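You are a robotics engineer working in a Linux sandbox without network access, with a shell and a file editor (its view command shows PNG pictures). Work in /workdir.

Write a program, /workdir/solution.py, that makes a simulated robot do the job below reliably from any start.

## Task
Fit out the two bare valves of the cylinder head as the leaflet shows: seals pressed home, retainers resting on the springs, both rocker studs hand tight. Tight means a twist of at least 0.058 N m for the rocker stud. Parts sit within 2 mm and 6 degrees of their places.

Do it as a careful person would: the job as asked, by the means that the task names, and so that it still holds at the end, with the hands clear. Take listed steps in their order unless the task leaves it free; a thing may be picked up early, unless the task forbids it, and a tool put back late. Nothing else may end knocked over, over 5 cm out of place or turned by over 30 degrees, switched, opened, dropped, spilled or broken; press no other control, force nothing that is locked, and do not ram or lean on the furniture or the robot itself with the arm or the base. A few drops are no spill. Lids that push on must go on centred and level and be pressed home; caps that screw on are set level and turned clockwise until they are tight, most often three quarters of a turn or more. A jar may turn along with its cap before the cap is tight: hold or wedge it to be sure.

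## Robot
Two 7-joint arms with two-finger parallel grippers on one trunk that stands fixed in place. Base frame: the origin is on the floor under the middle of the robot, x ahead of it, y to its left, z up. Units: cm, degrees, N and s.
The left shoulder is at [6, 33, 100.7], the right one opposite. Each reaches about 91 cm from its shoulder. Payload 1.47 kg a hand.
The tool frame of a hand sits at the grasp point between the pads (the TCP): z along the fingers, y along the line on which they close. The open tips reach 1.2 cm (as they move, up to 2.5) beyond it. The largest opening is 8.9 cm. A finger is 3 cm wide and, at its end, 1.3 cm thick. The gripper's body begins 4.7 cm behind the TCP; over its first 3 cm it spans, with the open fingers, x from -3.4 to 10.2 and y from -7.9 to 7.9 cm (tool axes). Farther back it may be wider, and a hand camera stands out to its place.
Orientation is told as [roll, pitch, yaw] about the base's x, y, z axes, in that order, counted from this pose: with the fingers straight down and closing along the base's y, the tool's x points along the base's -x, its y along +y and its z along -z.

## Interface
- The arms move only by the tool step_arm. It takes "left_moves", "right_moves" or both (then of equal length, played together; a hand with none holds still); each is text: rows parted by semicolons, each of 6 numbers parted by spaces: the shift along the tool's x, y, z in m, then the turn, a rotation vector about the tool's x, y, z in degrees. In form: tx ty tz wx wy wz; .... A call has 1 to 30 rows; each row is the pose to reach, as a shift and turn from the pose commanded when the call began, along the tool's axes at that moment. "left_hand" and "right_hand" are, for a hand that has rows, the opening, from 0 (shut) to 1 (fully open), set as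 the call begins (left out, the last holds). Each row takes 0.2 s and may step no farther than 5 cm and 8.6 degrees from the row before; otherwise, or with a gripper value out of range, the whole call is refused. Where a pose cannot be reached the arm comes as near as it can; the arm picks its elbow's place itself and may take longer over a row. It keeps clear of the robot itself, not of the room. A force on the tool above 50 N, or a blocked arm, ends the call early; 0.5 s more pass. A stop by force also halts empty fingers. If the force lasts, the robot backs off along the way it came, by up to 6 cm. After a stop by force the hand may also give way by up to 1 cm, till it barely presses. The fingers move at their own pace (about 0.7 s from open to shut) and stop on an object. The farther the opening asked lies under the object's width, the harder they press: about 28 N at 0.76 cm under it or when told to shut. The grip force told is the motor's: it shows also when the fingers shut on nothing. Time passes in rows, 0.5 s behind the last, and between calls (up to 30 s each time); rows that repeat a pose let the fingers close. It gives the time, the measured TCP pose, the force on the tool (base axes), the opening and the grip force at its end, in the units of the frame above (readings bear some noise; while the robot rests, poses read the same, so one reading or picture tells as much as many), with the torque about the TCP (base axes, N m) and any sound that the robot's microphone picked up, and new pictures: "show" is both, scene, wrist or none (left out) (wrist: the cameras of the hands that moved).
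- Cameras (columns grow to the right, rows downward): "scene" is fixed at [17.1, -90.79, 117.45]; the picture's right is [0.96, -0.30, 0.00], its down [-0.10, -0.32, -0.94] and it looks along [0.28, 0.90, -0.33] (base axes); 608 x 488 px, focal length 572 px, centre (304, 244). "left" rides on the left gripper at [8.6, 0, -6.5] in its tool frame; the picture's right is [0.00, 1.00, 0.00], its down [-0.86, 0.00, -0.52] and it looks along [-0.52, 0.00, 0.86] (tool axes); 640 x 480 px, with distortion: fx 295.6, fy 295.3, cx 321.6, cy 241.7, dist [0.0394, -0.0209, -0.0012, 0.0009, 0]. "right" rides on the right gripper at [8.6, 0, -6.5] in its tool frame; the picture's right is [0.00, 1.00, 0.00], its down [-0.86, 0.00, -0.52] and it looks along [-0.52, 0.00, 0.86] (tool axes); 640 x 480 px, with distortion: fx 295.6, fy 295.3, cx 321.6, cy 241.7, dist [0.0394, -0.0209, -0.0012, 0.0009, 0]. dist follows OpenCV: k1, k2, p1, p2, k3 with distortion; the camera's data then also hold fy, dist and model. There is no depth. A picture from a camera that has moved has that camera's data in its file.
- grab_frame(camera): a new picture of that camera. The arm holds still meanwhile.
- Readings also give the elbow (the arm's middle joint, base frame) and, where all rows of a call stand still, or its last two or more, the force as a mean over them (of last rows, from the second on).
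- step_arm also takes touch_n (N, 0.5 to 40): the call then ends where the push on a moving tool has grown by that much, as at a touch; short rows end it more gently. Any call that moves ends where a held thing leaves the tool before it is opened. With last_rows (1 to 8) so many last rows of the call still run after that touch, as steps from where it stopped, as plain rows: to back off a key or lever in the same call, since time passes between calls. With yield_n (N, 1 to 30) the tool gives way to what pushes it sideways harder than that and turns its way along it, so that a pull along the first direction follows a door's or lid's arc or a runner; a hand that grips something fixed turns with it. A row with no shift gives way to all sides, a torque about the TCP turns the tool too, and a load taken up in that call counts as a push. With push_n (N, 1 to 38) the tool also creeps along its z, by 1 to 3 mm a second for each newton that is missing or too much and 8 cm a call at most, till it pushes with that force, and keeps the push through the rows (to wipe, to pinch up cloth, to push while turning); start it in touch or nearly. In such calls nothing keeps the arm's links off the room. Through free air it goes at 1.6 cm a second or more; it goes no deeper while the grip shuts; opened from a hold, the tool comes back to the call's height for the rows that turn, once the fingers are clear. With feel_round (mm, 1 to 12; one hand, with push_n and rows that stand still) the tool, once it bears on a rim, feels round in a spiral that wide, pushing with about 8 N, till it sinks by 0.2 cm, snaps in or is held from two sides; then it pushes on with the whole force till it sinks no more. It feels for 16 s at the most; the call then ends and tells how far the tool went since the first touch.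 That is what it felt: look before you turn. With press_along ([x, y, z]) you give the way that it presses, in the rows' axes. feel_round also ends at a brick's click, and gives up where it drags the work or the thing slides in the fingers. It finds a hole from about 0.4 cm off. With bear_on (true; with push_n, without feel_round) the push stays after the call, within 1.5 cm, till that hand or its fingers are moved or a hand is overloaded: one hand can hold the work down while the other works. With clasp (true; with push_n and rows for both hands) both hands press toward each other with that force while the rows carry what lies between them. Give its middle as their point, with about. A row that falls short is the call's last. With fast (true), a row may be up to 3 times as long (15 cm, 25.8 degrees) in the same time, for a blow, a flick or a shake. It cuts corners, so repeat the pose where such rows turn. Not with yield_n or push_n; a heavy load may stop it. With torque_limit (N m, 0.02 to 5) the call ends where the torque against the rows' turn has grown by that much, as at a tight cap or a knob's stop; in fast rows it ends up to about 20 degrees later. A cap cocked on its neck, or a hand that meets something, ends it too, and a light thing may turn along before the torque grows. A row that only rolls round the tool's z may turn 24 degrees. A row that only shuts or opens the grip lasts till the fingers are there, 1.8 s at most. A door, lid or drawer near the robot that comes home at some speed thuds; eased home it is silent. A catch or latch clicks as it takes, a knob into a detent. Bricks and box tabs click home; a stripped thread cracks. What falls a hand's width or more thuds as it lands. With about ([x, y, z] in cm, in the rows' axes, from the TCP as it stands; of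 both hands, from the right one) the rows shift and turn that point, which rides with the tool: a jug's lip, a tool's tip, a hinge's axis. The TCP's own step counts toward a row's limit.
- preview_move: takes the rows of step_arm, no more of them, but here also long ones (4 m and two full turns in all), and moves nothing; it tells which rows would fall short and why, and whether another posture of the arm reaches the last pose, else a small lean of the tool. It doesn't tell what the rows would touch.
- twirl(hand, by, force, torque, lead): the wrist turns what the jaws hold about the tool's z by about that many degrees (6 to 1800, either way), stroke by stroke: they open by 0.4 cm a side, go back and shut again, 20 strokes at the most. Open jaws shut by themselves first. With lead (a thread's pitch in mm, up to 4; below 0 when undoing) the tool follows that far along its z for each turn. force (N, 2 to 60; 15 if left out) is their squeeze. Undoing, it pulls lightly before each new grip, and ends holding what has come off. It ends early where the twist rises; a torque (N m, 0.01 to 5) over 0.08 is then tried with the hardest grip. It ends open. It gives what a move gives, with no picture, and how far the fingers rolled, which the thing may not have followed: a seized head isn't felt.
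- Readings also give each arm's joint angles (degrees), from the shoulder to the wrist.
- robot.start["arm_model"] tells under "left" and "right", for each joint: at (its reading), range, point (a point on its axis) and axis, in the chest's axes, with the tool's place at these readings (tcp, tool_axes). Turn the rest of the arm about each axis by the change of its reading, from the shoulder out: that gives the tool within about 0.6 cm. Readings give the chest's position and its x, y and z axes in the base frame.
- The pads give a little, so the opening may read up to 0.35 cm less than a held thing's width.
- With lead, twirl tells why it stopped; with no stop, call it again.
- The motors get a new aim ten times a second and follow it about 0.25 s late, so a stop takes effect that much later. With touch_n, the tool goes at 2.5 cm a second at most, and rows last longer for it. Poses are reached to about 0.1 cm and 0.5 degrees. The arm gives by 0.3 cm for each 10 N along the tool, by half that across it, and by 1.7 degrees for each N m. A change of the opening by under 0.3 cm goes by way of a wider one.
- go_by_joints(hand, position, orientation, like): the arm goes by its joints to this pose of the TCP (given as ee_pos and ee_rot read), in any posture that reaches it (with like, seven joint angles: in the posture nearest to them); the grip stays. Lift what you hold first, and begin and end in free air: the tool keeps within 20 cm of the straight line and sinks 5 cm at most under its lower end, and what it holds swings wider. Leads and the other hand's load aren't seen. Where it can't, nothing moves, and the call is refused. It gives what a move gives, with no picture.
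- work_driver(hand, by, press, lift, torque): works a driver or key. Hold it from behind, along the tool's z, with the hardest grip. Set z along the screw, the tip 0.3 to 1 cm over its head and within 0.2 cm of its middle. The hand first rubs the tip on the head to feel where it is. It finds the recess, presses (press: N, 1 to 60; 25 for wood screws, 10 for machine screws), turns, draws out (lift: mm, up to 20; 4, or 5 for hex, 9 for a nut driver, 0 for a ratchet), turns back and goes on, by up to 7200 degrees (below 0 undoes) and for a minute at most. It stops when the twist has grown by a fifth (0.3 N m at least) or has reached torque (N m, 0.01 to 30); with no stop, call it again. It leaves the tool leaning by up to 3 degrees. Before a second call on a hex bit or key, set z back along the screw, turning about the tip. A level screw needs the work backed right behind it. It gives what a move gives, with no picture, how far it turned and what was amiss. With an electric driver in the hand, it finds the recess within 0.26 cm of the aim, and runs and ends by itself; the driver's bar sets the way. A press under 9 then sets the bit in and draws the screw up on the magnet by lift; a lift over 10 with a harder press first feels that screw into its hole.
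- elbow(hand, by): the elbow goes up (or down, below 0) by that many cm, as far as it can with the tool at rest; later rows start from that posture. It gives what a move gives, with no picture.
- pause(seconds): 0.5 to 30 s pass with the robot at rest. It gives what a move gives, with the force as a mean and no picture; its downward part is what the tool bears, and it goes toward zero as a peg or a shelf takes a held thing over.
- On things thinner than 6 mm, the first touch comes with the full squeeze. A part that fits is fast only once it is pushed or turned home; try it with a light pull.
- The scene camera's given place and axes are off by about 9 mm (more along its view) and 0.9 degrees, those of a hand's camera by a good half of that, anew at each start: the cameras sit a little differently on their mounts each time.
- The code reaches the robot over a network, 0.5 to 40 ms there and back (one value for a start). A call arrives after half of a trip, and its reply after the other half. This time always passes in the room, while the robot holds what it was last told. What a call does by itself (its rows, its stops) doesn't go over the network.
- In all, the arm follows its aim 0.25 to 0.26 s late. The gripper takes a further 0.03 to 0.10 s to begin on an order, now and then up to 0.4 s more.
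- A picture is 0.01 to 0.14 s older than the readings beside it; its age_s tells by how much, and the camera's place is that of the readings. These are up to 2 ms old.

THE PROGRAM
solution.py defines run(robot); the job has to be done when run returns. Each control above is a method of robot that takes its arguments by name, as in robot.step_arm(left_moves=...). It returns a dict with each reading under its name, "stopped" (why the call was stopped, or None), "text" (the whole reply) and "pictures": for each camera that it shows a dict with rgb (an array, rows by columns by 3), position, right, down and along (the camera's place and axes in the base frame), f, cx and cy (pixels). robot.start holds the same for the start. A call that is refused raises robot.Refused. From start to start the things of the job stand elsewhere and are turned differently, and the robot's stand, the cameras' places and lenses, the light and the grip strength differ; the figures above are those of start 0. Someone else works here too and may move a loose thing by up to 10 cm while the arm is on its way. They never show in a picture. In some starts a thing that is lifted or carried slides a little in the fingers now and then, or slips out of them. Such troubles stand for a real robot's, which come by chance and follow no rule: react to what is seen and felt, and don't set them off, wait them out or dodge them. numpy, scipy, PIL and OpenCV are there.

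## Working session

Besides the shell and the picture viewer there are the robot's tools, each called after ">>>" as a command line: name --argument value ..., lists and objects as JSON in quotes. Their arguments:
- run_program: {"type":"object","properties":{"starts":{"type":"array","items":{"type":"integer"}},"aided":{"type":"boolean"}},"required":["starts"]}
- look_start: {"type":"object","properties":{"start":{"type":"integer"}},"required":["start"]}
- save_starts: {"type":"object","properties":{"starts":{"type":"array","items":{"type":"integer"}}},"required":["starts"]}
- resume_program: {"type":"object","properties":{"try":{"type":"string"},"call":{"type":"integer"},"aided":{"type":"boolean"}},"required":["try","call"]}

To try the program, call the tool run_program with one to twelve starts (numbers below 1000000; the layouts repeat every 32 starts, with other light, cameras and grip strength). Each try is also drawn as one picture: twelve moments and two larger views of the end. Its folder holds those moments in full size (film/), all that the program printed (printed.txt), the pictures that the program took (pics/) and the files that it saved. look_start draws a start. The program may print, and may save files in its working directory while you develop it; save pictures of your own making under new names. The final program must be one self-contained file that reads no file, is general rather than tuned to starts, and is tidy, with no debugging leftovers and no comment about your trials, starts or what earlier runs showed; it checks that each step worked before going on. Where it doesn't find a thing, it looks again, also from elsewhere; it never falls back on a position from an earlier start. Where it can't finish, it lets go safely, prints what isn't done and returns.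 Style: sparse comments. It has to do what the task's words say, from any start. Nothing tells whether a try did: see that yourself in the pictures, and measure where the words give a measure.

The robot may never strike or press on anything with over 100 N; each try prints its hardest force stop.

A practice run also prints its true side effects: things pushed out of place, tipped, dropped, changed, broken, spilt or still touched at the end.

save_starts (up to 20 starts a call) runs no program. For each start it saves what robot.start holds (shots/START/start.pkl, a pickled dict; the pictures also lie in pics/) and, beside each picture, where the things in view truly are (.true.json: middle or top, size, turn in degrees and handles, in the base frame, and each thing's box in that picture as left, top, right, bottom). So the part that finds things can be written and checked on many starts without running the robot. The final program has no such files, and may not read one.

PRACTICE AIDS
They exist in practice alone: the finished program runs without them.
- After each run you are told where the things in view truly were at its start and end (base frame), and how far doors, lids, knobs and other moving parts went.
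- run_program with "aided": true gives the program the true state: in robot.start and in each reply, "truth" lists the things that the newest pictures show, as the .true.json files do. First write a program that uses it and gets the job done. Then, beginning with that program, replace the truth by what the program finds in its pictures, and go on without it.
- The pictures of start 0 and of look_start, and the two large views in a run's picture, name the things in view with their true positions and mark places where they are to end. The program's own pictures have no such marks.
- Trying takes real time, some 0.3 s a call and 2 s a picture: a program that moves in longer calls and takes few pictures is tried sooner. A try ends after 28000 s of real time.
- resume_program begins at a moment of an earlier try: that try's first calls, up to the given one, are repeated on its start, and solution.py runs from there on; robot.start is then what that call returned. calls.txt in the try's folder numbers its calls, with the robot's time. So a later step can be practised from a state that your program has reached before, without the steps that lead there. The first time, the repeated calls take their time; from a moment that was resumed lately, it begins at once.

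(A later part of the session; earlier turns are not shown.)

```bash
cd /workdir; cat src/b_view.py src/c_shape.py
```

```text
# ---------------------------------------------------------------- cameras

def dark_spots(rgb):
    """Centres and radii, in pixels, of the dark ellipses on an even ground."""
    grey = cv2.cvtColor(rgb, cv2.COLOR_RGB2GRAY).astype(np.float32)
    ground = cv2.morphologyEx(cv2.GaussianBlur(grey, (0, 0), 1), cv2.MORPH_CLOSE, np.ones((41, 41)))
    dark = (grey + 3 < 0.5 * (ground + 3)).astype(np.uint8)
    spots = []
    for outline in cv2.findContours(dark, cv2.RETR_LIST, cv2.CHAIN_APPROX_NONE)[0]:
        area = cv2.contourArea(outline)
        if not 8 <= len(outline) <= 160 or area < 6:
            continue
        (x, y), (w, h), slant = cv2.fitEllipse(outline)
        if not 0.88 < area / (np.pi * w * h / 4 + 1e-9) < 1.1 or min(w, h) < 0.3 * max(w, h):
            continue
        r, x0, y0 = int(max(w, h) / 2 + 5), round(x), round(y)
        if not (r <= x0 < grey.shape[1] - r and r <= y0 < grey.shape[0] - r):
            continue
        rows, cols = np.mgrid[y0 - r:y0 + r + 1, x0 - r:x0 + r + 1]
        patch = grey[rows, cols]
        q = (cols - x + 1j * (rows - y)) * np.exp(-1j * np.radians(slant))
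        core, edge, rim = ((q.real / (w / 2 + k)) ** 2 + (q.imag / (h / 2 + k)) ** 2 < 1
                           for k in (-0.2 * min(w, h), 2.2, 4))
        if not core.any():
            continue
        ring = patch[rim & ~edge]
        low, high = np.median(patch[core]), np.median(ring)
        if low >= 0.55 * high or np.percentile(ring, 5) < 0.6 * high:
            continue
        weight = np.clip((0.8 * high + 0.2 * low - patch) / (0.6 * (high - low)), 0, 1) * edge
        spots.append((np.average(cols, weights=weight), np.average(rows, weights=weight), max(w, h) / 2 + 0.5))
    return np.array(spots).reshape(-1, 3)


class View:
    """A hand camera's picture, with the places of the camera and of the tool."""

    def __init__(self, reply, side, reading):
        picture = reply["pictures"][side]
        self.side, self.rgb, self.gap = side, np.asarray(picture["rgb"]), reply[side + "_finger_gap"]
        self.focal = np.array([picture["f"], picture.get("fy", picture["f"])])
        self.centre = np.array([picture["cx"], picture["cy"]])
        self.dist = np.array(picture.get("dist", np.zeros(5)), float)
        self.eye = np.array(picture["position"], float)
        self.axes = np.array([picture["right"], picture["down"], picture["along"]], float).T
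        self.reading = self.tool = reading
        self.spots = dark_spots(self.rgb)

    def project(self, points):
        q = (points - self.eye) @ self.axes
        depth = np.maximum(q[..., 2], 0.1)
        x, y = q[..., 0] / depth, q[..., 1] / depth
        r = np.minimum(x * x + y * y, 2.2)
        k1, k2, p1, p2, _ = self.dist
        k = 1 + k1 * r + k2 * r * r
        return np.stack([x * k + 2 * p1 * x * y + p2 * (r + 2 * x * x),
                         y * k + p1 * (r + 2 * y * y) + 2 * p2 * x * y], -1) * self.focal + self.centre

    def rays(self, pixels):
        flat = ((np.reshape(pixels, (-1, 1, 2)) - self.centre) / self.focal).astype(float)
        flat = cv2.undistortPoints(flat, np.eye(3), self.dist)[:, 0]
        return unit(np.c_[flat, np.ones(len(flat))] @ self.axes.T)

    def on_level(self, pixels, height):
        rays = self.rays(pixels)
        return self.eye + rays * ((height - self.eye[2]) / np.minimum(rays[:, 2], -1e-3))[:, None]

    def spot_size(self, points, radius):
        return radius * self.focal[0] / np.maximum((points - self.eye) @ self.axes[:, 2], 0.1)


def find_head(view):
    """Lets the dark spots vote for the head's place: (votes, x, y, z, yaw) in the base frame."""
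    best = (0,)
    if len(view.spots) < 6:
        return best
    for height in np.arange(78.0, 91.0, 2.0):
        seen, holes = [], []
        for hole in HOLES:
            points = view.on_level(view.spots[:, :2], height + hole[2])
            fits = np.abs(np.log(view.spots[:, 2] / view.spot_size(points, hole[3]))) < 0.5
            seen += list(points[fits, :2])
            holes += [hole[:2]] * fits.sum()
        for yaw in np.radians(np.arange(-21, 22, 1.5)) if seen else ():
            origins = np.array(seen) - np.array(holes) @ turn(Z * yaw)[:2, :2].T
            weights = np.exp(-norm(origins[:, None] - origins) ** 2 / 0.9)
            votes = weights.sum(1)
            k = votes.argmax()
            if votes[k] > best[0]:
                best = (votes[k], *(weights[k] @ origins / votes[k]), height, yaw)
    return best


class Calibration:
    """Kalman filter for the head's place and for how each camera sits on its hand."""

    JITTER = np.array([0.045] * 3 + [0.001] * 3)

    def __init__(self, head, views):
        self.state = np.r_[head, np.zeros(12)]
        self.spread = np.diag(np.square([1.5, 1.5, 2.5, 0.04] + ([0.5] * 3 + [0.01] * 3) * 2))
        self.mounts = {v.side: ((v.eye - v.reading[0]) @ v.reading[1], v.reading[1].T @ v.axes) for v in views}

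    def to_head(self, position, axes=np.eye(3), state=None):
        state = self.state if state is None else state
        back = turn(-Z * state[3])
        return back @ (position - state[:3]), back @ axes

    def mount(self, side, state=None):
        error = (self.state if state is None else state)[4 + 6 * SIDES.index(side):][:6]
        position, axes = self.mounts[side]
        return position + error[:3], axes @ turn(error[3:])

    def felt_height(self, height):
        gain = self.spread[2] / (self.spread[2, 2] + 0.04 ** 2)
        self.state, self.spread = self.state + gain * (height - self.state[2]), self.spread - np.outer(gain, self.spread[2])

    def pose(self, view, state):
        position, axes = self.to_head(*view.reading, state)
        position, axes = position + state[16:19], turn(state[19:]) @ axes
        offset, lens = self.mount(view.side, state)
        view.tool, view.eye, view.axes = (position, axes), position + axes @ offset, axes @ lens

    def place(self, view, learn=True):
        """Sets the view's pose by the holes that it shows, and tells how many they are."""
        def predict(state):
            self.pose(view, state)
            return view.project(HOLES[:, :3])

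        prior = np.r_[self.state, np.zeros(6)]
        spread = np.diag(np.r_[np.zeros(16), self.JITTER ** 2])
        spread[:16, :16] = self.spread
        state, pairs = prior, []
        for _ in range(4 if len(view.spots) else 0):
            slopes = np.stack([predict(state + d) - predict(state - d) for d in np.eye(22) * 1e-4], -1) / 2e-4
            misses = view.spots[:, :2] - predict(state)[:, None] - (slopes @ (prior - state))[:, None]
            sizes = view.spots[:, 2] / view.spot_size(HOLES[:, :3], HOLES[:, 3])[:, None]
            pairs, change, after = self.associate(misses, np.abs(np.log(sizes)) < 0.4, slopes, spread)
            state = prior + change
        if len(pairs) < (3 if np.trace(self.spread) > 0.5 else 2):
            state = prior
        elif learn and len(pairs) > 3:
            self.state, self.spread = state[:16], after[:16, :16]
        self.pose(view, state)
        return len(pairs)

    @staticmethod
    def associate(misses, allowed, slopes, spread):
        """The largest set of hole and spot pairs that agree, grown from each likely first pair."""
        def distances(change, spread):
            inverse = np.linalg.inv(slopes @ spread @ slopes.transpose(0, 2, 1) + 0.06 * np.eye(2))
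            rest = misses - (slopes @ change)[:, None]
            return np.where(allowed, np.einsum("hsi,hij,hsj->hs", rest, inverse, rest), np.inf), rest, inverse

        best = ([], np.zeros(22), spread)
        first = distances(best[1], spread)[0]
        for seed in np.argsort(first, axis=None)[:12]:
            pairs, change, now = [], np.zeros(22), spread
            hole, spot = np.unravel_index(seed, first.shape)
            if (hole, spot) in best[0]:
                continue
            while True:
                far, rest, inverse = distances(change, now)
                if pairs:
                    far[[h for h, _ in pairs]] = np.inf
                    hole, spot = np.unravel_index(far.argmin(), far.shape)
                if far[hole, spot] > 14:
                    break
                gain = now @ slopes[hole].T @ inverse[hole]
                change, now = change + gain @ rest[hole, spot], now - gain @ slopes[hole] @ now
                pairs.append((hole, spot))
            if len(pairs) > len(best[0]):
                best = (pairs, change, (now + now.T) / 2)
        return best


# ---------------------------------------------------------------- shapes

def outside(*excess):
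    """Signed distance to a solid, from how far a point exceeds it along each of its axes."""
    return np.sqrt(sum(np.maximum(e, 0) ** 2 for e in excess)) + np.minimum(reduce(np.maximum, excess), 0)


def beyond(value, low, high):
    return np.maximum(low - value, value - high)


def nearest(values, choices):
    """For each value, the index of the nearest of the rising choices."""
    choices = np.asarray(choices)
    return np.searchsorted((choices[1:] + choices[:-1]) / 2, values)


PEGS = [-9.5, -4.9, -0.15, 4.7, 9.2, 12.6, 16.6, 21.2, 26.0]
# Rows of upright cylinders: x, their y, radius, top.
POSTS = [(RACK_X, PEGS, [0.85, 0.85, 1, 1, 0.6, 0.6, 1.05, 1.05, 1.05], [-8.9] * 4 + [-9.2] * 2 + [-8.6] * 3),
         (RACK_X, PEGS[:2] + PEGS[6:], [0.45] * 2 + [0.6] * 3, [-8.4] * 2 + [-8.15] * 3),
         (0, FITTED, 1.6, 4.85), (STUD_X, FITTED, 0.5, 6.9),
         (0, sorted([*FITTED, *VALVES.values()]), 0.435, STEM_TOP), (0, sorted(VALVES.values()), 0.675, GUIDE_TOP)]
CORNER, CELL = np.array([-30, -47, -12.2]), 0.25


def room_model(x, y, z):
    """Distance to the table, the rack, the head and what stands round them."""
    ends = np.abs(y) - 25
    down, out = 0.4 * (x + 9.4) - 0.916 * (z + 4.2), -0.916 * (x + 9.4) - 0.4 * (z + 4.2)
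    basin = outside(beyond(x, -4.6, 8.4), ends + 1, -z)
    solids = [
        z - TABLE, 0.9 * (19.5 + 0.4 * np.maximum(z, 0) - x), outside(y + 44, z - 6), outside(47 - y, z + 8),
        outside(np.abs(x - RACK_X) - 2.8, beyond(y, -27.6, 29), z - RACK_TOP),
        outside(np.abs(x - RACK_X) - 1.3, np.abs(y + 23.2) - 2, z + 8.4),
        np.maximum(outside(beyond(x, -5.7, 9.4), ends, z - 1.06), -basin),
        outside(np.maximum(out, 0.868 * (z + 4.2) - 0.496 * (x + 9.4)), x + 5, ends),
        outside(np.hypot(down - 2.5, np.abs(np.abs(y) - 11.2) - 9) - 2.2, beyond(out, -1, 0.7)),
        outside(beyond(x, -8.8, 0), np.abs(np.abs(y) - 18) - 2, z + 10.2),
        outside(beyond(x, 3.4, 5.8), np.abs(y - 5.585) - 3.7, z - BOSS_TOP),
        outside(beyond(x, 3.4, 7.9), np.abs(y - FITTED[nearest(y, FITTED)]) - 1.35, z - 3.45)]
    for row_x, row_y, radius, top in POSTS:
        k = nearest(y, row_y)
        row_y, radius, top = (np.broadcast_to(v, len(row_y))[k] for v in (row_y, radius, top))
        solids.append(outside(np.hypot(x - row_x, y - row_y) - radius, z - top))
    return reduce(np.minimum, solids)


@cache
def room_grid():
    xs, ys, zs = [low + CELL * np.arange(count) for low, count in zip(CORNER, (208, 390, 96))]
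    return np.array([room_model(x, ys[:, None], zs) for x in xs], np.float32)


def room_distance(points):
    return map_coordinates(room_grid(), np.moveaxis((points - CORNER) / CELL, -1, 0), order=1, mode="nearest")


def ring(radius, height, count):
    """Points round the z axis, and the steps between them."""
    a = (np.arange(count) + 0.5) * 2 * np.pi / count
    return (np.c_[radius * np.cos(a), radius * np.sin(a), np.full(count, height)],
            np.c_[-np.sin(a), np.cos(a), np.zeros(count)] * 2 * np.pi * radius / count)


def line(start, end, spacing=0.3):
    start, end = np.array(start, float), np.array(end, float)
    count = int(np.ceil(norm(end - start) / spacing))
    step = (end - start) / count
    return start + (np.arange(count) + 0.5)[:, None] * step, np.tile(step, (count, 1))


def joined(pieces):
    return [np.concatenate(column) for column in zip(*pieces)]


class Round:
    """A part made of tubes (bore radius, outer radius, bottom, top) that stand on its origin."""

    round, anchor = True, 0 * Z

    def __init__(self, name, colour, sure, tubes, holds, drop=0.0, plain=0.0):
        self.name, self.colour, self.sure, self.tubes, self.drop = name, colour, sure, tubes, drop
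        self.holds = [(height, 2 * outer, low, high) for height in holds for _, outer, low, high in tubes if low < height < high]
        self.radius, self.height = max(tube[1] for tube in tubes), tubes[-1][3]
        self.middle = Z * self.height / 2
        rims = [(tubes[0][0], 0), (tubes[-1][0], self.height)] + [(tube[1], z) for tube in tubes for z in tube[2:]]
        self.rims = joined(ring(r, z, int(12 + 16 * r)) for r, z in rims if r)
        faces, around = [], []
        for inner, outer, low, high in tubes:
            for z in line([low], [high], 0.5)[0][:, 0]:
                faces += [ring(outer, z, 14)[0]] * (high - low > 0.3)
                around.append(ring(outer + 0.3, z, 28)[0])
            faces += [ring((inner + outer) / 2, z, 14)[0] for z in (low, high)]
            around += [ring(outer - 0.2, z, 10)[0] for z in (low - 0.35, high + 0.35)]
        self.faces, self.around = np.concatenate(faces), np.concatenate(around)
        self.plain = self.faces[:, 2] < plain

    def distance(self, points, solid=False):
        r, z = np.hypot(points[..., 0], points[..., 1]), points[..., 2]
        return np.min([outside(beyond(r, -9 if solid or not inner else inner, outer), beyond(z, low, high))
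                       for inner, outer, low, high in self.tubes], 0)

    def edges(self, eye):
        pieces = [self.rims]
        for _, outer, low, high in self.tubes:
            if high - low > 0.3 and norm(eye[:2]) > 1.2 * outer:
                for side in (-1, 1):
                    a = np.arctan2(eye[1], eye[0]) + side * np.arccos(outer / norm(eye[:2]))
                    pieces.append(line(*[(outer * np.cos(a), outer * np.sin(a), z) for z in (low, high)], 0.2))
        return joined(pieces)


class Plate:
    """The guide plate; its origin lies under the middle of its two holes, its prongs point along x.

    It is held by the ends of its riser, so that the fingertips stay off what it is set on.
    """

    name, colour, round, sure = "guide plate", "black", False, 0.6
    height, radius, holds, drop = 1.2, 3.7, [(1.05, 6.52, 0.6, 1.2)], 0.0
    middle, anchor = np.array([0.4, 0, 0.3]), np.array([1.5, 0, 0])
    PRONGS = (-3.04, -1.7, 1.7, 3.04)

    def __init__(self):
        pieces = [line((-1.1, -2.9, 0.3), (-1.1, 2.9, 0.3)), line((1.1, -3.26, 1.19), (1.1, 3.26, 1.19))]
        hole, corners = ring(0.61, 0.3, 20), ring(0.57, 0.3, 12)
        for side in (-1, 1):
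            corner = (corners[0][:, 0] < 0) & (corners[0][:, 1] * side > 0)
            pieces += [(hole[0] + Y * 2.37 * side, hole[1]), line((-0.5, 3.46 * side, 0.3), (0.5, 3.46 * side, 0.3), 0.15),
                       (corners[0][corner] + [-0.53, 2.89 * side, 0], corners[1][corner])]
        for y, z in product(self.PRONGS, (0.96, 1.19)):
            pieces += [line((1.45, y + side, z), (3.28, y + side, z)) for side in (-0.22, 0.22)]
            pieces.append(line((3.28, y - 0.22, z), (3.28, y + 0.22, z), 0.15))
        pieces += [line((1.33, a + 0.22, 1.19), (1.33, b - 0.22, 1.19)) for a, b in zip(self.PRONGS, self.PRONGS[1:])]
        self.rims = joined(pieces)
        self.faces = np.concatenate([line((x, -1.5, 0.3), (x, 1.5, 0.3), 0.5)[0] for x in (-0.8, 0, 0.8)]
                                    + [line((-0.85, y, 0.3), (1, y, 0.3), 0.5)[0] for y in (-3.2, 3.2)]
                                    + [line((1.5, y, 1.19), (3.2, y, 1.19), 0.4)[0] for y in self.PRONGS])
        self.around = np.concatenate([line((-1.5, -3, 0.3), (-1.5, 3, 0.3), 0.5)[0]]
                                     + [line((-1, y, 0.3), (1, y, 0.3), 0.5)[0] for y in (-3.9, 3.9)]
                                     + [line((2, y, 1.2), (3, y, 1.2), 0.5)[0] for y in (-2.37, -0.8, 0, 0.8, 2.37)])
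        self.plain = np.zeros(len(self.faces), bool)

    def distance(self, points, solid=False):
        x, y, z = np.moveaxis(points, -1, 0)
        base = outside(outside(np.abs(x) - 0.53, np.abs(y) - 2.89) - 0.57, beyond(z, 0, 0.3))
        prongs = outside(beyond(x, 1.33, 3.28), np.abs(np.abs(np.abs(y) - 2.37) - 0.67) - 0.22, beyond(z, 0.96, 1.19))
        riser = outside(beyond(x, 1.1, 1.33), np.abs(y) - 3.26, beyond(z, 0, 1.19))
        return np.min([base if solid else np.maximum(base, 0.61 - np.hypot(x, np.abs(y) - 2.37)), prongs, riser], 0)

    def edges(self, eye):
        return self.rims


# sure: the score at which a part counts as seen; holds: the heights at which it may be gripped, the best
# first; drop: how far above its place it may be let go; plain: the height below which it lacks its colour.
SHIM = Round("shim", "red", 0.95, [(0.72, 1.63, 0, 0.13)], [0.07], drop=0.8)
SEAT = Round("seat", "brass", 0.75, [(0.71, 1.64, 0, 0.14), (0.71, 1.01, 0.14, 0.78)], [0.6], drop=0.2)
SEAL = Round("seal", "blue", 0.45, [(0.68, 0.87, 0, 1.1), (0.43, 0.65, 1.1, 1.48)], [0.65], plain=0.3)
SPRING = Round("spring", "black", 0.5, [(1.13, 1.55, 0, 5.08)], [4.3, 3.2])
RETAINER = Round("retainer", "pale", 0.33, [(0.58, 0.92, 0, 0.47), (0.69, 1.51, 0.47, 0.95)], [0.7], drop=0.3)
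STUD = Round("stud", "steel", 0.5, [(0, 0.43, 0, 1.5), (0, 0.92, 1.5, 2.28), (0, 0.43, 2.28, 5.85)], [5.0, 4.0, 2.0])
PLATE = Plate()


class Part:
    def __init__(self, shape, position, axes=np.eye(3)):
        self.shape, self.position, self.axes = shape, np.array(position, float), axes
        self.score = self.edge_score = 0.0

    @classmethod
    def around(cls, shape, middle, axes=np.eye(3)):
        return cls(shape, middle - axes @ shape.middle, axes)

    @property
    def middle(self):
        return self.place(self.shape.middle)

    @property
    def lean(self):
        return angle(self.axes[:, 2], Z)

    def place(self, points):
        return points @ self.axes.T + self.position

    def local(self, points):
        return (points - self.position) @ self.axes

    def moved(self, position, axes):
        """Takes it from the frame of this pose into the head's."""
        return Part(self.shape, position + axes @ self.position, axes @ self.axes)

    def within(self, position, axes):
        """Takes it from the head's frame into that of this pose."""
        return Part(self.shape, (self.position - position) @ axes, axes.T @ self.axes)

    def distance(self, points):
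        return self.shape.distance(self.local(points), solid=True)

    def sunk(self, others=()):
        """How deep it reaches into the room or the other parts."""
        return -clearance(self.place(self.shape.faces), others).min()


def clearance(points, parts=()):
    distance = room_distance(points)
    x, y, z = np.moveaxis(points, -1, 0).copy()
    for part in parts:
        middle, span = part.middle, max(part.shape.radius, part.shape.height / 2) + 2.5
        if (near := (np.abs(y - middle[1]) < span) & (np.abs(x - middle[0]) < span) & (z < middle[2] + span)).any():
            distance[near] = np.minimum(distance[near], part.distance(points[near]))
    return distance
```

```bash
cd /workdir; cat src/d_see.py; cat devtail.py; cat build.py; cat sub.py; cat dv.sh sm.sh; cat t10.py
```

```text
# ---------------------------------------------------------------- finding parts

EDGE, COLOURED, PLAIN = range(3)


def ramp(value, low, high):
    return np.clip((value - low) / (high - low), 0, 1)


def sample(image, pixels):
    flat = pixels.astype(np.float32).reshape(-1, pixels.shape[-2], 2)
    return cv2.remap(image, flat, None, cv2.INTER_LINEAR).reshape(pixels.shape[:-1] + image.shape[2:])


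class Sight:
    """What a view shows of edges and of the parts' colours."""

    BLURS = (0, 1.2, 2.5)
    WOOD = np.array([(x, y, TABLE) for x in (-26, -24, -22, -11.5) for y in range(-36, 37, 3)], float)
    RACK = np.array([(x, y, RACK_TOP) for x in (-19.2, -14.8) for y in range(-19, 29, 2)], float)
    DECK = np.array([(x, y, 0) for x in (-3.6, 2.5, 7.8) for y in range(-21, 22, 3)], float)

    def __init__(self, view):
        self.view = view
        self.free = np.ones(view.rgb.shape[:2], np.float32)
        for side in (-1, 1):
            corners = [(x, side * (view.gap / 2 + out), tip_reach(view.gap) - height)
                       for x in (-1.6, 1.6) for out, height in ((0, -0.1), (0.6, -0.1), (0, 8), (4, 8))]
            cv2.fillConvexPoly(self.free, cv2.convexHull(np.int32(view.project(view.tool[0] + corners @ view.tool[1].T))), 0)
        self.free[:2] = self.free[-55:] = self.free[:, [0, 1, -2, -1]] = 0
        red, green, blue = cv2.split(np.log(cv2.GaussianBlur(view.rgb.astype(np.float32), (0, 0), 0.7) + 12))
        light, warmth, redness = (red + green + blue) / 3, red - blue, red - green

        slopes = [cv2.Scharr(c, -1, 1, 0) / 32 + 1j * cv2.Scharr(c, -1, 0, 1) / 32
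                  for c in (light, cv2.GaussianBlur(warmth, (0, 0), 0.5) * 1.3)]
        strength = np.sqrt(sum(np.abs(s) ** 2 for s in slopes)) + 1e-6
        field = sum(s * s for s in slopes) / strength / (cv2.dilate(strength, np.ones((5, 5))) + 0.025)
        self.edges = self.levels(np.dstack([field.real, field.imag]).astype(np.float32), 0.35)

        wood, rack, deck = (view.project(p[self.shows(p + 0.1 * Z)]) for p in (self.WOOD, self.RACK, self.DECK))
        casts = [sample(warmth, p) - own for p, own in ((wood, 0.24), (rack, 0), (deck, -0.05)) if len(p)]
        warmth = cv2.GaussianBlur(warmth, (0, 0), 0.6) - (np.median(np.concatenate(casts)) if casts else 0)
        shade = (np.median(sample(light, rack)) if len(rack) > 7 else np.percentile(light, 90)) - light
        blue, red = ramp(-warmth, 0.25, 0.55), ramp(redness, 0.3, 0.5)
        pale = ramp(-warmth, -0.17, -0.07) * (1 - blue)
        steel = pale * ramp(shade, 0.05, 0.3)
        self.colours = {name: self.levels(np.uint8(255 * image)) for name, image in dict(
            blue=blue, red=red, brass=ramp(warmth, 0.33, 0.52) * (1 - red), pale=pale, steel=steel,
            black=(steel + ramp(shade, 0.8, 1.3) * (1 - blue)) / 2).items()}

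    def levels(self, image, gain=0.0):
        return [cv2.addWeighted(cv2.GaussianBlur(image, (0, 0), blur), 1 + gain * blur, image, 0, 0) if blur else image
                for blur in self.BLURS]

    def shows(self, points, parts=()):
        """Which points lie in the picture, hidden neither by a finger nor by the room or the parts."""
        view = self.view
        pixels = view.project(points)
        shown = sample(self.free, pixels) > 0.5
        in_tool = (points - view.tool[0]) @ view.tool[1]
        shown |= (np.abs(in_tool[:, 1]) < view.gap / 2 + 0.1) & (np.abs(pixels - view.centre) < view.centre - [4, 58]).all(1)
        shown &= (points - view.eye) @ view.axes[:, 2] > 3
        steps = np.array([0.4, 0.8, 1.2, 1.7, 2.3, 3, 3.7, 4.5, 5.5, 6.5, 7.5, 9, 11, 14])[:, None, None]
        way = view.eye - points[shown]
        shown[shown] = (clearance(points[shown] + np.minimum(steps, 0.7 * norm(way)[:, None]) * unit(way), parts) > 0).all(0)
        return shown

    def model(self, part, others):
        """The part's visible edges and colour probes, with their pixels and how these follow its pose."""
        view, shape = self.view, part.shape
        eye = part.local(view.eye)

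        def clear(points, steps):
            return (shape.distance(points + steps[:, None, None] * unit(eye - points)) > -0.012).all(0)

        ahead = np.r_[np.arange(0.06, 1, 0.1), np.arange(1.1, 4.6, 0.22)]
        edges, steps = shape.edges(eye)
        points = np.concatenate([edges, shape.faces, shape.around])
        kinds = np.r_[np.full(len(edges), EDGE), np.where(shape.plain, PLAIN, COLOURED), np.full(len(shape.around), PLAIN)]
        keep = clear(points, ahead)
        keep[-len(shape.around):] &= clear(shape.around, -ahead)
        whole = np.bincount(kinds[keep], minlength=3) + 1e-6
        keep[keep] = self.shows(part.place(points[keep]), others)
        share = keep[kinds == EDGE].sum() / whole[EDGE]
        if share < 0.25:
            return None
        world, kinds = part.place(points[keep]), kinds[keep]
        pixels = view.project(world)
        moves = [*np.eye(3), *[np.cross(axis, world - part.middle) for axis in np.eye(3)]]
        slopes = np.stack([view.project(world + 0.01 * move) - pixels for move in moves]) / 0.01
        along = (view.project(part.place((edges + 0.01 * steps)[keep[:len(edges)]])) - pixels[kinds == EDGE]) @ [100, 100j]
        normals = -along ** 2 / (np.abs(along) + 1e-9)
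        tones = np.where(kinds == PLAIN, -1 / whole[PLAIN], 1 / whole[COLOURED])[kinds != EDGE]
        length = np.abs(along).sum()
        return pixels, slopes, np.c_[normals.real, normals.imag], tones * length / share, length

    def rate(self, shape, model, changes, level):
        """Sums of the edges' and of the colour's support for each change of the pose."""
        pixels, slopes, normals, tones, _ = model
        pixels = pixels + np.tensordot(changes, slopes, 1)
        edges = (sample(self.edges[level], pixels[:, :len(normals)]) * normals).sum((1, 2))
        colour = sample(self.colours[shape.colour][level], pixels[:, len(normals):]) @ tones / 255 if len(tones) else 0 * edges
        return np.array([edges, colour])


def fit(part, sights, play, others=(), basis=np.eye(3), colour=0.6, stages=4):
    """The pose near the part's that the sights support best.

    The play is how far it may shift (cm) and turn (degrees) along and about the axes of the basis.
    """
    play = np.array(play) * ([1] * 3 + [np.pi / 180] * 3)
    scale = np.kron(np.eye(2), basis.T) * play[:, None]
    random = np.random.default_rng(0)
    gone, spread = np.zeros(6), np.eye(6)
    part = Part(part.shape, part.position, part.axes)
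    for stage in range(stages + 1):
        models = [(sight, model) for sight in sights if (model := sight.model(part, others))]
        if not models:
            return part
        length = sum(model[4] for _, model in models)

        def rate(changes, level):
            return sum(sight.rate(part.shape, model, changes @ scale, level) for sight, model in models) / length

        if stage == stages:
            part.edge_score, tone = rate(np.zeros((1, 6)), 0)[:, 0]
            part.score = part.edge_score + colour * tone
            return part
        mean = np.zeros(6)
        for _ in range(3):
            tries = mean + random.standard_normal((160, 6)) @ np.linalg.cholesky(spread + 1e-5 * np.eye(6)).T
            blur = np.mean([np.tensordot((tries[:20] - mean) @ scale, m[1][:, ::5], 1).std() for _, m in models])
            edges, colours = rate(tries, 0 if stage == stages - 1 else np.searchsorted([1.2, 3], blur))
            best = tries[np.argsort(0.008 * ((tries + gone) ** 2).sum(1) - edges - colour * colours)[:16]]
            spread = 0.25 * spread + 0.75 * (best - mean).T @ (best - mean) / 16
            mean = best.mean(0)
        gone, change = gone + mean, mean @ scale
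        part = Part.around(part.shape, part.middle + change[:3], turn(change[3:]) @ part.axes)


def ground(x, y):
    """The height of the table, the rack or the deck."""
    return np.select([(np.abs(x - RACK_X) < 2.8) & (beyond(y, -27.6, 29) < 0), (x > -4.6) & (np.abs(y) < 24)],
                     [RACK_TOP, 0], TABLE)


def resting(shape, x, y, lean=0, heading=0):
    """A part on the ground there, leaning so much toward the heading."""
    lean += 6 * (shape is STUD and lean == 90)
    part = Part.around(shape, np.array([x, y, 0.0]), about(Z, heading) @ about(Y, lean))
    part.position[2] += ground(x, y) - part.place(shape.rims[0])[:, 2].min() + 0.3 * (shape is PLATE)
    return part


def guesses(shape, x, y):
    """Ways in which a part may rest there, each with its play: the plain ones, and those that need a prop."""
    def ways(leans, step, play, lift=0):
        parts = [resting(shape, x, y, lean, heading) for lean in leans for heading in range(0, 360, step)]
        return [(Part(shape, part.position + lift * Z, part.axes), play) for part in parts]

    if shape is PLATE:
        return ways([0], 30, (0.8, 0.8, 0.2, 2, 2, 14), 1.2 * (ground(x, y) == RACK_TOP)), []
    if shape.height < 1:
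        return ([way for lift in (0, 0.85) for way in ways([0], 360, (0.35, 0.35, 0.2, 1, 1, 0), lift)],
                ways([20], 60, (0.35, 0.35, 0.25, 10, 10, 0)))
    standing = ways([0, 180] if shape is SEAL else [0], 360, (0.4, 0.4, 0.05, 1, 1, 0))
    if shape is SEAL:
        return standing + ways([90], 45, (0.3, 0.3, 0.05, 1, 1, 22)), ways([60], 45, (0.3, 0.3, 0.15, 15, 15, 22))
    lying = ways([90], 30, (0.7, 0.7, 0.05, 1, 1, 14))
    return standing + lying[:6 if shape is SPRING else 12], []


def best_pose(shape, x, y, sights, others):
    """The part of this shape that the sights show best near the place."""
    spots = np.r_[ring(1, 0.8, 6)[0], ring(0.7, 1.7, 6)[0]] + [x, y, ground(x, y)]
    sights = [sight for sight in sights if sight.shows(spots).mean() > 0.3]
    sights = sorted(sights, key=lambda sight: norm(sight.view.eye - [x, y, TABLE]))[:5]
    fits = []
    for ways, doubt in zip(guesses(shape, x, y), (0, 0.03)):
        tries = [(fit(guess, sights[:3], play, others, stages=1), play) for guess, play in ways]
        for part, play in sorted(tries, key=lambda tried: -tried[0].score)[:3]:
            fits.append(fit(part, sights, np.multiply(play, 0.6), others))
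            fits[-1].score -= doubt + max(0, fits[-1].sunk(others) - 0.25)
    return max(fits, key=lambda part: part.score)


class Search:
    """Looks for parts in several sights at once, either on the table and the rack or on the head's deck."""

    def __init__(self, sights, deck=False):
        self.sights = sights
        self.x, self.y = np.meshgrid(np.arange(*(-5, 9) if deck else (-28, 3), 0.25), np.arange(-44, 47, 0.25), indexing="ij")
        floor = ground(self.x, self.y)
        roomy = (floor == RACK_TOP) | (room_distance(np.dstack([self.x, self.y, floor + 0.6])) > 0.3)
        self.zone = roomy & ((floor == 0) == deck)
        self.layers = [self.layer(height) for height in (0.9, 1.6)]

    def layer(self, height):
        """Maps of the colours and of the edges at a height over the ground, as a mean of the sights."""
        points = np.dstack([self.x, self.y, ground(self.x, self.y) + height])
        coarse = points[::4, ::4] + [0.4, 0.4, 0]
        maps, total = {}, 0.1
        for sight in self.sights:
            shown = sight.shows(coarse.reshape(-1, 3)).reshape(coarse.shape[:2]).repeat(4, 0).repeat(4, 1)
            share, pixels = shown * self.zone * (20 / norm(points - sight.view.eye)) ** 2, sight.view.project(points)
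            heading = unit(sight.view.project(points + 0.1 * X) - pixels) @ [1, 1j]
            seen = {name: sample(levels[0], pixels) / 255 for name, levels in sight.colours.items()}
            seen["edges"] = sample(sight.edges[1], pixels) @ [1, -1j] * heading ** 2
            maps = {name: maps.get(name, 0) + share * values for name, values in seen.items()}
            total = total + share
        return {name: values / total * (total > 0.15) for name, values in maps.items()}

    def peaks(self, shape, taken, count):
        """Likely places: more of the part's colour lies there than round them, or a disc's rim."""
        votes, size = 0, 4 * min(shape.radius, 3)
        offsets = np.arange(-9, 10)[:, None] + 1j * np.arange(-9, 10) + 1e-6
        rim = np.exp(-(np.abs(offsets) - size) ** 2) * (np.abs(offsets) / offsets) ** 2
        for maps in self.layers:
            colour = maps[shape.colour]
            level = cv2.GaussianBlur(colour, (0, 0), 0.55 * size) - 0.9 * cv2.GaussianBlur(colour, (0, 0), 1.5 * size)
            if shape.height < 1:
                level += 2 * (cv2.filter2D(maps["edges"].real, -1, rim.real)
                              - cv2.filter2D(maps["edges"].imag, -1, rim.imag)) / np.abs(rim).sum()
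            votes = np.maximum(votes, level * self.zone)
        for part in taken:
            points = np.dstack([self.x, self.y, np.full_like(self.x, part.middle[2])])
            votes[(part.distance(points) < 0.5 * shape.radius) | (norm(points - part.middle) < 1.2)] = 0
        for _ in range(count):
            k = np.unravel_index(votes.argmax(), votes.shape)
            if votes[k] < 0.05:
                return
            yield self.x[k], self.y[k]
            votes[np.hypot(self.x - self.x[k], self.y - self.y[k]) < 1 + shape.radius] = 0

    def find(self, shape, count, taken):
        """Up to so many parts of the shape, apart from those already taken."""
        found = []
        for x, y in self.peaks(shape, taken, count + 5):
            if sum(part.score > 1.3 * shape.sure for part in found) >= count:
                break
            if all(norm(part.middle[:2] - [x, y]) > shape.radius + 1 for part in found if part.score > shape.sure):
                found.append(best_pose(shape, x, y, self.sights, taken))
        found = sorted((part for part in found if part.score > shape.sure), key=lambda part: -part.score)
        return [part for k, part in enumerate(found)
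                if all(norm(part.middle - other.middle) > 1.5 * shape.radius for other in found[:k])][:count]



import pickle,time,traceback
cv2.setNumThreads(1)
class Logged:
    def __init__(s,robot):
        s._r=robot;s.start=robot.start;s.Refused=robot.Refused;s.n=0;s.last=robot.start;s.f=open('log.pkl','wb');s.truth={}
    def __getattr__(s,name):
        f=getattr(s._r,name)
        def call(**kw):
            s.n+=1
            o=f(**kw)
            if 't' in o: s.last=o
            pickle.dump((s.n,name,kw,{k:v for k,v in o.items() if k!='pictures'}),s.f);s.f.flush()
            return o
        return call
DEV={}
def log(*a):
    r=DEV['robot']
    if DEV.get('prev')==(r.n,str(a)): return
    DEV['prev']=r.n,str(a)
    with open('dev.txt','a') as f: print('%3d %4.0f'%(r.n,r.last['t']),*a,file=f)
_print=print
def print(*a,**k):
    _print(*a,**k)
    if not k: log('!!',*a)
def flat(p): return p.shape.name,p.position,p.axes
def truth_near(p,goal=None):
    T=DEV['robot'].last.get('truth') or [];cal=DEV['job'].calibration
    c=p.middle if p.shape.round else p.place(np.array([1.1,0,.6]))
    T=[t for t in T if t['name'].endswith(p.shape.name)]
    if not T: return None
    t=min(T,key=lambda t:norm(cal.to_head(np.array(t['centre']))[0]-c))
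    o=DEV.get('origin',cal.state[:3])
    if goal: return 'T %s l%d'%(np.round(np.array(t['centre'])-o-(c-p.position)-goal.position,2),t['tilt'])
    return np.array(t['centre'])-o,t['tilt'],t['yaw'],c
def record(tag,view,prior,others,seen):
    t=truth_near(seen)
    log(tag,seen.shape.name,'h%d s%.2f'%(view.holes,seen.score),'d',np.round(seen.middle-prior.middle,2),'at',np.round(seen.position,2),'l%.1f'%seen.lean,*(['ERR',np.round(t[3]-t[0],2),'l%d'%t[1]] if t else []))
    with open('fits.pkl','ab') as f: pickle.dump((DEV['robot'].n,tag,view.__dict__,flat(prior),[flat(o) for o in others],flat(seen),t),f)
def describe(c):
    g=c.grip;tip=g.position+g.axes[:,2]*tip_reach(g.width)
    a=g.pose(c.part,c.pick.spin);b=g.pose(c.target.part,c.place.spin)
    return '== %s %s %s b%d e%.1f/%.1f c%.1f(%.1f,%.1f,%.1f) t%d gap%.1f way%d %s'%(c.part.shape.name,np.round(c.part.middle,1),c.arm.side,g.tilt,tip[2],tip[0],c.cost,g.cost,c.pick.cost,c.place.cost,angle(a[1][:,2],-Z),c.pick.gap-g.width,len(c.pick.empty),'' if c.target.final else 'REST %s'%np.round(c.target.part.middle))
def record_survey(views,job):
    with open('surveys.pkl','ab') as f: pickle.dump((DEV['robot'].n,[v.__dict__ for v in views],[flat(p) for p in job.loose],[flat(p) for p in job.fitted.values()],job.calibration.__dict__),f)
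def checkpoint(job):
    with open('states.pkl','ab') as f: pickle.dump((DEV['robot'].n,job.calibration.__dict__,[flat(p) for p in job.loose],{GOALS.index(g):flat(p) for g,p in job.fitted.items()},[STEPS.index(s) for s in job.done],job.active and job.active.side,job.surveys,DEV['robot'].start['arm_model'],DEV.get('origin')),f)
def restore(robot,run,n):
    import glob
    S={s.name:s for s in(SHIM,PLATE,SEAT,STUD,SEAL,SPRING,RETAINER)}
    with open(glob.glob('/workdir/runs/'+run+'/states.pkl')[0],'rb') as f:
        while (st:=pickle.load(f))[0]!=n: pass
    robot.start['arm_model']=st[7];job=Job(robot);job.calibration.__dict__.update(st[1])
    if st[8] is not None: DEV['origin']=st[8]
    job.loose=[Part(S[a],b,c) for a,b,c in st[2]];job.fitted={GOALS[k]:Part(S[a],b,c) for k,(a,b,c) in st[3].items()};job.done={STEPS[k] for k in st[4]};job.surveys=st[6]
    for a in job.arms:
        a.note(a.reply)
        if a.side==st[5]: job.active=a
    return job
_run=run;_init=Job.__init__
def init(self,robot): _init(self,robot);DEV['job']=self
Job.__init__=init
def run(robot):
    DEV['robot']=r=Logged(robot);t0=time.time()
    for t in robot.start.get('truth') or []:
        if 'shim' in t['name'] and robot.start['t']==0: DEV['origin']=np.array([t['centre'][0]+17,t['centre'][1]-26,84.2])
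    try: (DEV.get('main') or _run)(r)
    except Exception: print(traceback.format_exc())
    log('end real %.0f cpu %.0f'%(time.time()-t0,time.process_time()))
import glob,sys
def source(upto='z',dev=True):
    s=''.join(open(f).read() for f in sorted(glob.glob('/workdir/src/*.py')) if f.split('/')[-1][0]<=upto).rstrip()+'\n'
    if not dev: s=''.join(l for l in s.splitlines(True) if '#DEV' not in l)
    return s
def load(upto='z'):
    open('/workdir/main.py','w').write(source(upto)+'\ndef log(*a): print(*a)\ndef record(*a): pass\n')
    import main
    return main
if __name__=='__main__':
    if sys.argv[1:2]==['final']: open('/workdir/solution.py','w').write(source(dev=False))
    else:
        extra=''.join(open(f).read() for f in sys.argv[1:])
        open('/workdir/solution.py','w').write("import os\nos.environ['OMP_NUM_THREADS']=os.environ['OPENBLAS_NUM_THREADS']='1'\n"+source()+open('/workdir/devtail.py').read()+extra)
def sub(f,a,b,n=1):
    f='/workdir/src/'+{'a':'a_base','b':'b_view','c':'c_shape','d':'d_see','e':'e_arm','f':'f_plan','g':'g_job'}[f]+'.py'
    s=open(f).read();assert s.count(a)>=1,(f,a);open(f,'w').write(s.replace(a,b) if n==0 else s.replace(a,b,n))
def between(f,a,b,new):
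    f='/workdir/src/'+{'a':'a_base','b':'b_view','c':'c_shape','d':'d_see','e':'e_arm','f':'f_plan','g':'g_job'}[f]+'.py'
    s=open(f).read();i=s.index(a);j=s.index(b,i) if b else len(s);open(f,'w').write(s[:i]+new+s[j:])
#!/bin/bash
# dv.sh run [grep -v pattern]
for d in /workdir/runs/$1; do echo "#### $d"; sed -e 's/as was asked; the commanded pose now lies on/T/; s/ank and bears again, or is held from two side/SANK/; s/\[ */[/g; s/  */ /g; s/ \]/]/g; s/\b0\././g' $d/dev.txt | grep -v -E "${2:-ZZZZ}" | cut -c1-170; done
#!/bin/bash
# short summary of runs
./dv.sh "$1" | grep -E "^####|!!|SLID|SKIP|unwind|REST|end real|Error${2:+|$2}" | cut -c1-150
import os
os.environ['OMP_NUM_THREADS']=os.environ['OPENBLAS_NUM_THREADS']='1'
from main import *
from lay import things,origin,SH
import pickle,sys,time,types
SHP=dict(shim=SHIM,plate=PLATE,seat=SEAT,stud=STUD,seal=SEAL,spring=SPRING,retainer=RETAINER)
def parts(s):
    if os.path.exists(f'v/det{s}.pkl') and len(d:=pickle.load(open(f'v/det{s}.pkl','rb')))==12:
        return [Part(SHP[n.split()[-1]],a,b) for n,a,b in d]
    out=[]
    for t in things(s):
        if t['name'] in SH:
            sh=SHP[SH[t['name']]];c=np.array(t['centre'])-origin(s)
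            if sh is PLATE: ax=about(Z,t['yaw']+90);out.append(Part(sh,c-ax@[1.1,0,.6],ax));continue
            h=0 if t['tilt']>50 and c[0]>-17 else 180 if t['tilt']>50 else 90
            if s==26 and sh is SEAL: h=20
            if sh.height<1 and t['tilt']: h=-90 if min(PEGS,key=lambda y:abs(y-c[1]))>c[1] else 90
            out.append(Part.around(sh,c+[0,0,.03],about(Z,h)@about(Y,t['tilt'])))
    return out
def desc(c):
    g=c.grip;tilt=g.tilt;tip=g.position+g.axes[:,2]*tip_reach(g.width)
    a=g.pose(c.part,c.pick.spin);b=g.pose(c.target.part,c.place.spin)
    return '%s%s b%d e%.1f/%.1f c%.1f(%.1f,%.1f,%.1f) t%d'%(c.part.shape.name[:4],c.arm.side[0].upper(),tilt,tip[2],tip[0],c.cost,g.cost,c.pick.cost,c.place.cost,angle(a[1][:,2],-Z))
def setup(s):
    st=pickle.load(open(f'shots/{s}/start.pkl','rb'));st['arm_model']=pickle.load(open('runs/011_start1/arm_model.pkl','rb'))
    job=Job(types.SimpleNamespace(start=st));job.calibration=cal=Calibration(np.r_[origin(s),0],[a.view() for a in job.arms])
    for a in job.arms: a.calibration=cal;a.note(a.reply)
    job.loose=parts(s);job.in_reach=lambda *a:True
    return job
if __name__=='__main__':
  import main;main.log=lambda *a:None;main.describe=lambda c:''
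  for s in map(int,sys.argv[1:]):
    job=setup(s);out=[];t0=time.time()
    for goal in GOALS:
        sh=goal.shape
        for k in range(5):
            t1=time.time()
            try: p,c=job.plan(goal)
            except Lost as e:
                p=[p for p in job.loose if p.shape is sh][0];out.append('NONE %s %s l%d'%(sh.name,np.round(p.middle,1),p.lean));job.loose.remove(p);break
            job.loose.remove(p)
            if c.cost>5 or time.time()-t1>25 or not c.target.final or len(sys.argv)<4: out.append(desc(c)+('' if c.target.final else '->l%d'%(c.target.part.lean))+' %.0fs'%(time.time()-t1))
            if c.target.final: break
            job.loose.append(c.target.part)
        job.fitted[goal]=Part(sh,goal.position)
        if goal is GOALS[5]:
            for g in GOALS[4:6]: job.fitted[g].position[2]-=1.1
    print(s,'%.0fs'%(time.time()-t0),' | '.join(out),flush=True)
```

```bash
cd /workdir; ./dv.sh '023_*' | grep -E "^####|hex|stroke|screwed|!!" | cut -c1-140 | head -120
```

```text
#### /workdir/runs/023_start100
105 224 !! the stud slipped from the fingers
159 356 stroke [('left', 12, 230, 150)]
238 513 screwed T [-. .08 .03] l0
238 513 stroke [('right', 18, 275, 140)]
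328 677 screwed T [.03 -.02 .03] l0
328 677 stroke [('left', 0, 194, 46)]
336 694 hex off [.13 -.03 .11] True [-.5, 1.3, 1.5]
340 699 hex off [-.07 -.04 .18] True [1.3, .5, 1.2]
344 704 hex off [-.02 .01 .12] True [.6, -.4, -.1]
348 708 hex off [-.09 -.04 .17] True [-.2, .2, .6]
351 711 !! the fingers missed the left stud
367 752 stroke [('left', 0, 194, 46)]
374 779 hex off [.06 -.06 .1] True [.7, .9, .5]
380 785 hex off [.03 -.01 .09] True [-.3, -.1, 1.1]
384 790 hex off [-.1 -.07 .15] True [.0, .8, .0]
388 795 hex off [-.04 .01 .07] True [.2, .1, 1.0]
391 797 !! the fingers missed the left stud
407 838 stroke [('left', 0, 194, 46)]
414 869 hex off [-.04 -.02 .07] True [.1, .3, -.2]
418 874 hex off [.01 -. .1] True [.0, .3, .5]
422 878 hex off [-.05 .02 .16] True [-.2, .1, .6]
426 883 hex off [-.15 .08 .15] True [.6, .3, .2]
429 885 !! the fingers missed the left stud
447 928 stroke [('left', 0, 194, 46)]
455 957 hex off [.06 .04 .09] True [-.2, .3, .5]
459 962 hex off [-.06 -.13 .04] True [-.6, -.1, .3]
463 967 hex off [-.12 .04 .09] True [-.6, -.1, .0]
467 972 hex off [-.11 -.07 .14] True [-.4, -.1, -.6]
470 974 !! the fingers missed the left stud
490 1019 stroke [('left', 0, 194, 46)]
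497 1046 hex off [.07 .02 .07] True [-.5, -.5, 1.2]
502 1052 hex off [. .01 .09] True [.0, -.1, .0]
506 1056 hex off [-.09 -.05 .1] True [-.7, 1.0, .7]
510 1062 hex off [-.1 -.03 .07] True [-.5, 1.1, 1.8]
513 1064 !! the fingers missed the left stud
530 1105 stroke [('left', 0, 194, 46)]
538 1134 hex off [.05 -.07 .05] True [.1, .1, -.3]
543 1139 hex off [-.03 .03 .08] True [.9, -.2, .3]
547 1144 hex off [-.07 .03 .07] True [.3, .1, .5]
551 1149 hex off [-.04 -.04 .11] True [-.4, .2, 1.7]
554 1151 !! the fingers missed the left stud
570 1192 stroke [('right', 3, 212, 46)]
576 1216 hex off [-.05 -.06 -.3] True [-.4, .2, 1.3]
579 1220 hex -.017 1.85 [-1.4, -4.3, .0] [-41.0]
580 1220 hex -.058 1.75 [-.4, -3.5, .3] [-41.0]
581 1221 hex .113 1.72 [1.4, -3.9, .3] [-41.0]
586 1226 hex .170 1.75 [1.2, -2.9, 1.1] [-44.0]
603 1258 !! the seal slipped from the fingers
721 1520 !! not done: tighten the left stud
#### /workdir/runs/023_start116
121 237 stroke [('right', 18, 280, 145)]
203 398 screwed T [.07 .06 .03] l0
203 398 stroke [('right', 6, 285, 160)]
204 399 !! the right arm was held up: out of reach
220 435 stroke [('right', 6, 285, 165)]
294 601 screwed T [-.03 . .03] l0
294 601 stroke [('right', 6, 194, 46)]
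299 610 hex off [.04 .07 .1] True [-.6, -.1, 1.2]
304 616 hex off [-.12 -.02 .06] True [.5, -.2, .2]
308 621 hex off [-. . .03] True [.6, -.4, 1.0]
314 628 hex off [-.19 .05 -.01] True [.0, .0, .3]
317 630 hex .253 1.9 [.0, -4.0, 1.3] [24.0]
323 638 stroke [('right', 0, 212, 46)]
329 647 hex off [.08 -.11 -.22] True [.1, .3, .7]
332 650 hex .184 1.92 [-2.1, 2.4, -.2] [-138.0]
358 700 !! the fingers met something on their way to the seal
#### /workdir/runs/023_start137
124 258 stroke [('right', 0, 295, 165)]
196 400 screwed T [-.02 .08 .03] l0
196 400 stroke [('right', 0, 290, 165)]
268 538 screwed T [-.02 -.01 .03] l0
268 538 stroke [('right', 0, 194, 46)]
273 548 hex off [.04 -.01 .1] True [.3, .1, .8]
277 552 hex off [-.08 .02 .14] True [-.3, -1.5, -.1]
282 557 hex off [-.02 -.07 .05] True [.3, .5, .9]
287 563 hex off [-.1 .08 .13] True [-.8, .1, 1.3]
290 565 !! the fingers missed the left stud
308 607 stroke [('left', 0, 194, 46)]
314 628 hex off [.1 .04 .1] True [.0, .3, 1.4]
320 634 hex off [.11 -.01 .1] True [-.6, .4, .7]
326 640 hex off [-.08 -.14 .09] True [-.8, -.2, .6]
331 645 hex off [-.15 .04 .15] True [-.9, .0, 1.3]
334 647 !! the fingers missed the left stud
353 692 stroke [('right', 0, 194, 46)]
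359 715 hex off [.04 .11 .03] True [-.3, .3, .9]
365 721 hex off [-.11 .13 .04] True [-.5, -.5, 1.5]
369 726 hex off [-.15 .01 .05] True [-.4, -.1, 1.2]
373 730 hex off [-.29 .1 .02] True [-.7, .6, .0]
376 733 !! the fingers missed the left stud
393 776 stroke [('left', 0, 194, 46)]
400 798 hex off [.13 -.09 .1] True [.7, .5, .7]
404 803 hex off [.1 .07 .05] True [.7, .5, 1.3]
408 807 hex off [.01 -.01 .09] True [.0, .3, -.1]
412 812 hex off [-.07 -.1 .1] True [-.1, -.1, 1.5]
415 814 !! the fingers missed the left stud
432 858 stroke [('right', 0, 194, 46)]
437 880 hex off [.21 -.03 .13] True [-.4, -.4, .0]
441 885 hex off [-.07 .05 .12] True [-.1, .5, .1]
446 891 hex off [-.04 -.04 .11] True [.0, -.5, .8]
450 896 hex off [-.15 -.04 .1] True [-.8, -1.2, .9]
453 899 !! the fingers missed the left stud
472 943 stroke [('left', 0, 194, 46)]
478 963 hex off [.08 -.09 .07] True [-.4, .7, 1.1]
482 967 hex off [-.15 -.03 .09] True [-.4, .8, .8]
486 972 hex off [.05 .07 .06] True [.0, .3, .6]
490 976 hex off [-.17 -.03 .04] True [-.7, .8, .8]
493 979 !! the fingers missed the left stud
512 1021 stroke [('right', 0, 212, 46)]
517 1046 hex off [-.03 .06 -.23] True [-.7, .5, .5]
520 1048 hex .169 1.93 [-.5, -2.1, -.2] [-136.0]
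525 1053 hex .135 1.97 [1.7, -.7, .1] [-136.0]
530 1057 hex .107 1.99 [.5, -1.4, .5] [-137.0]
535 1062 hex .099 1.99 [.6, .2, .5] [-137.0]
540 1067 hex .098 1.99 [1.8, -1.4, 2.1] [-137.0]
545 1072 hex .024 1.97 [-.5, -1.2, .3] [-137.0]
546 1072 hex .027 1.97 [-2.9, -3.3, 2.5] [-137.0]
547 1073 hex .234 1.89 [-.4, -1.2, .3] [-137.0]
649 1273 !! not done: tighten the left stud
#### /workdir/runs/023_start159
```

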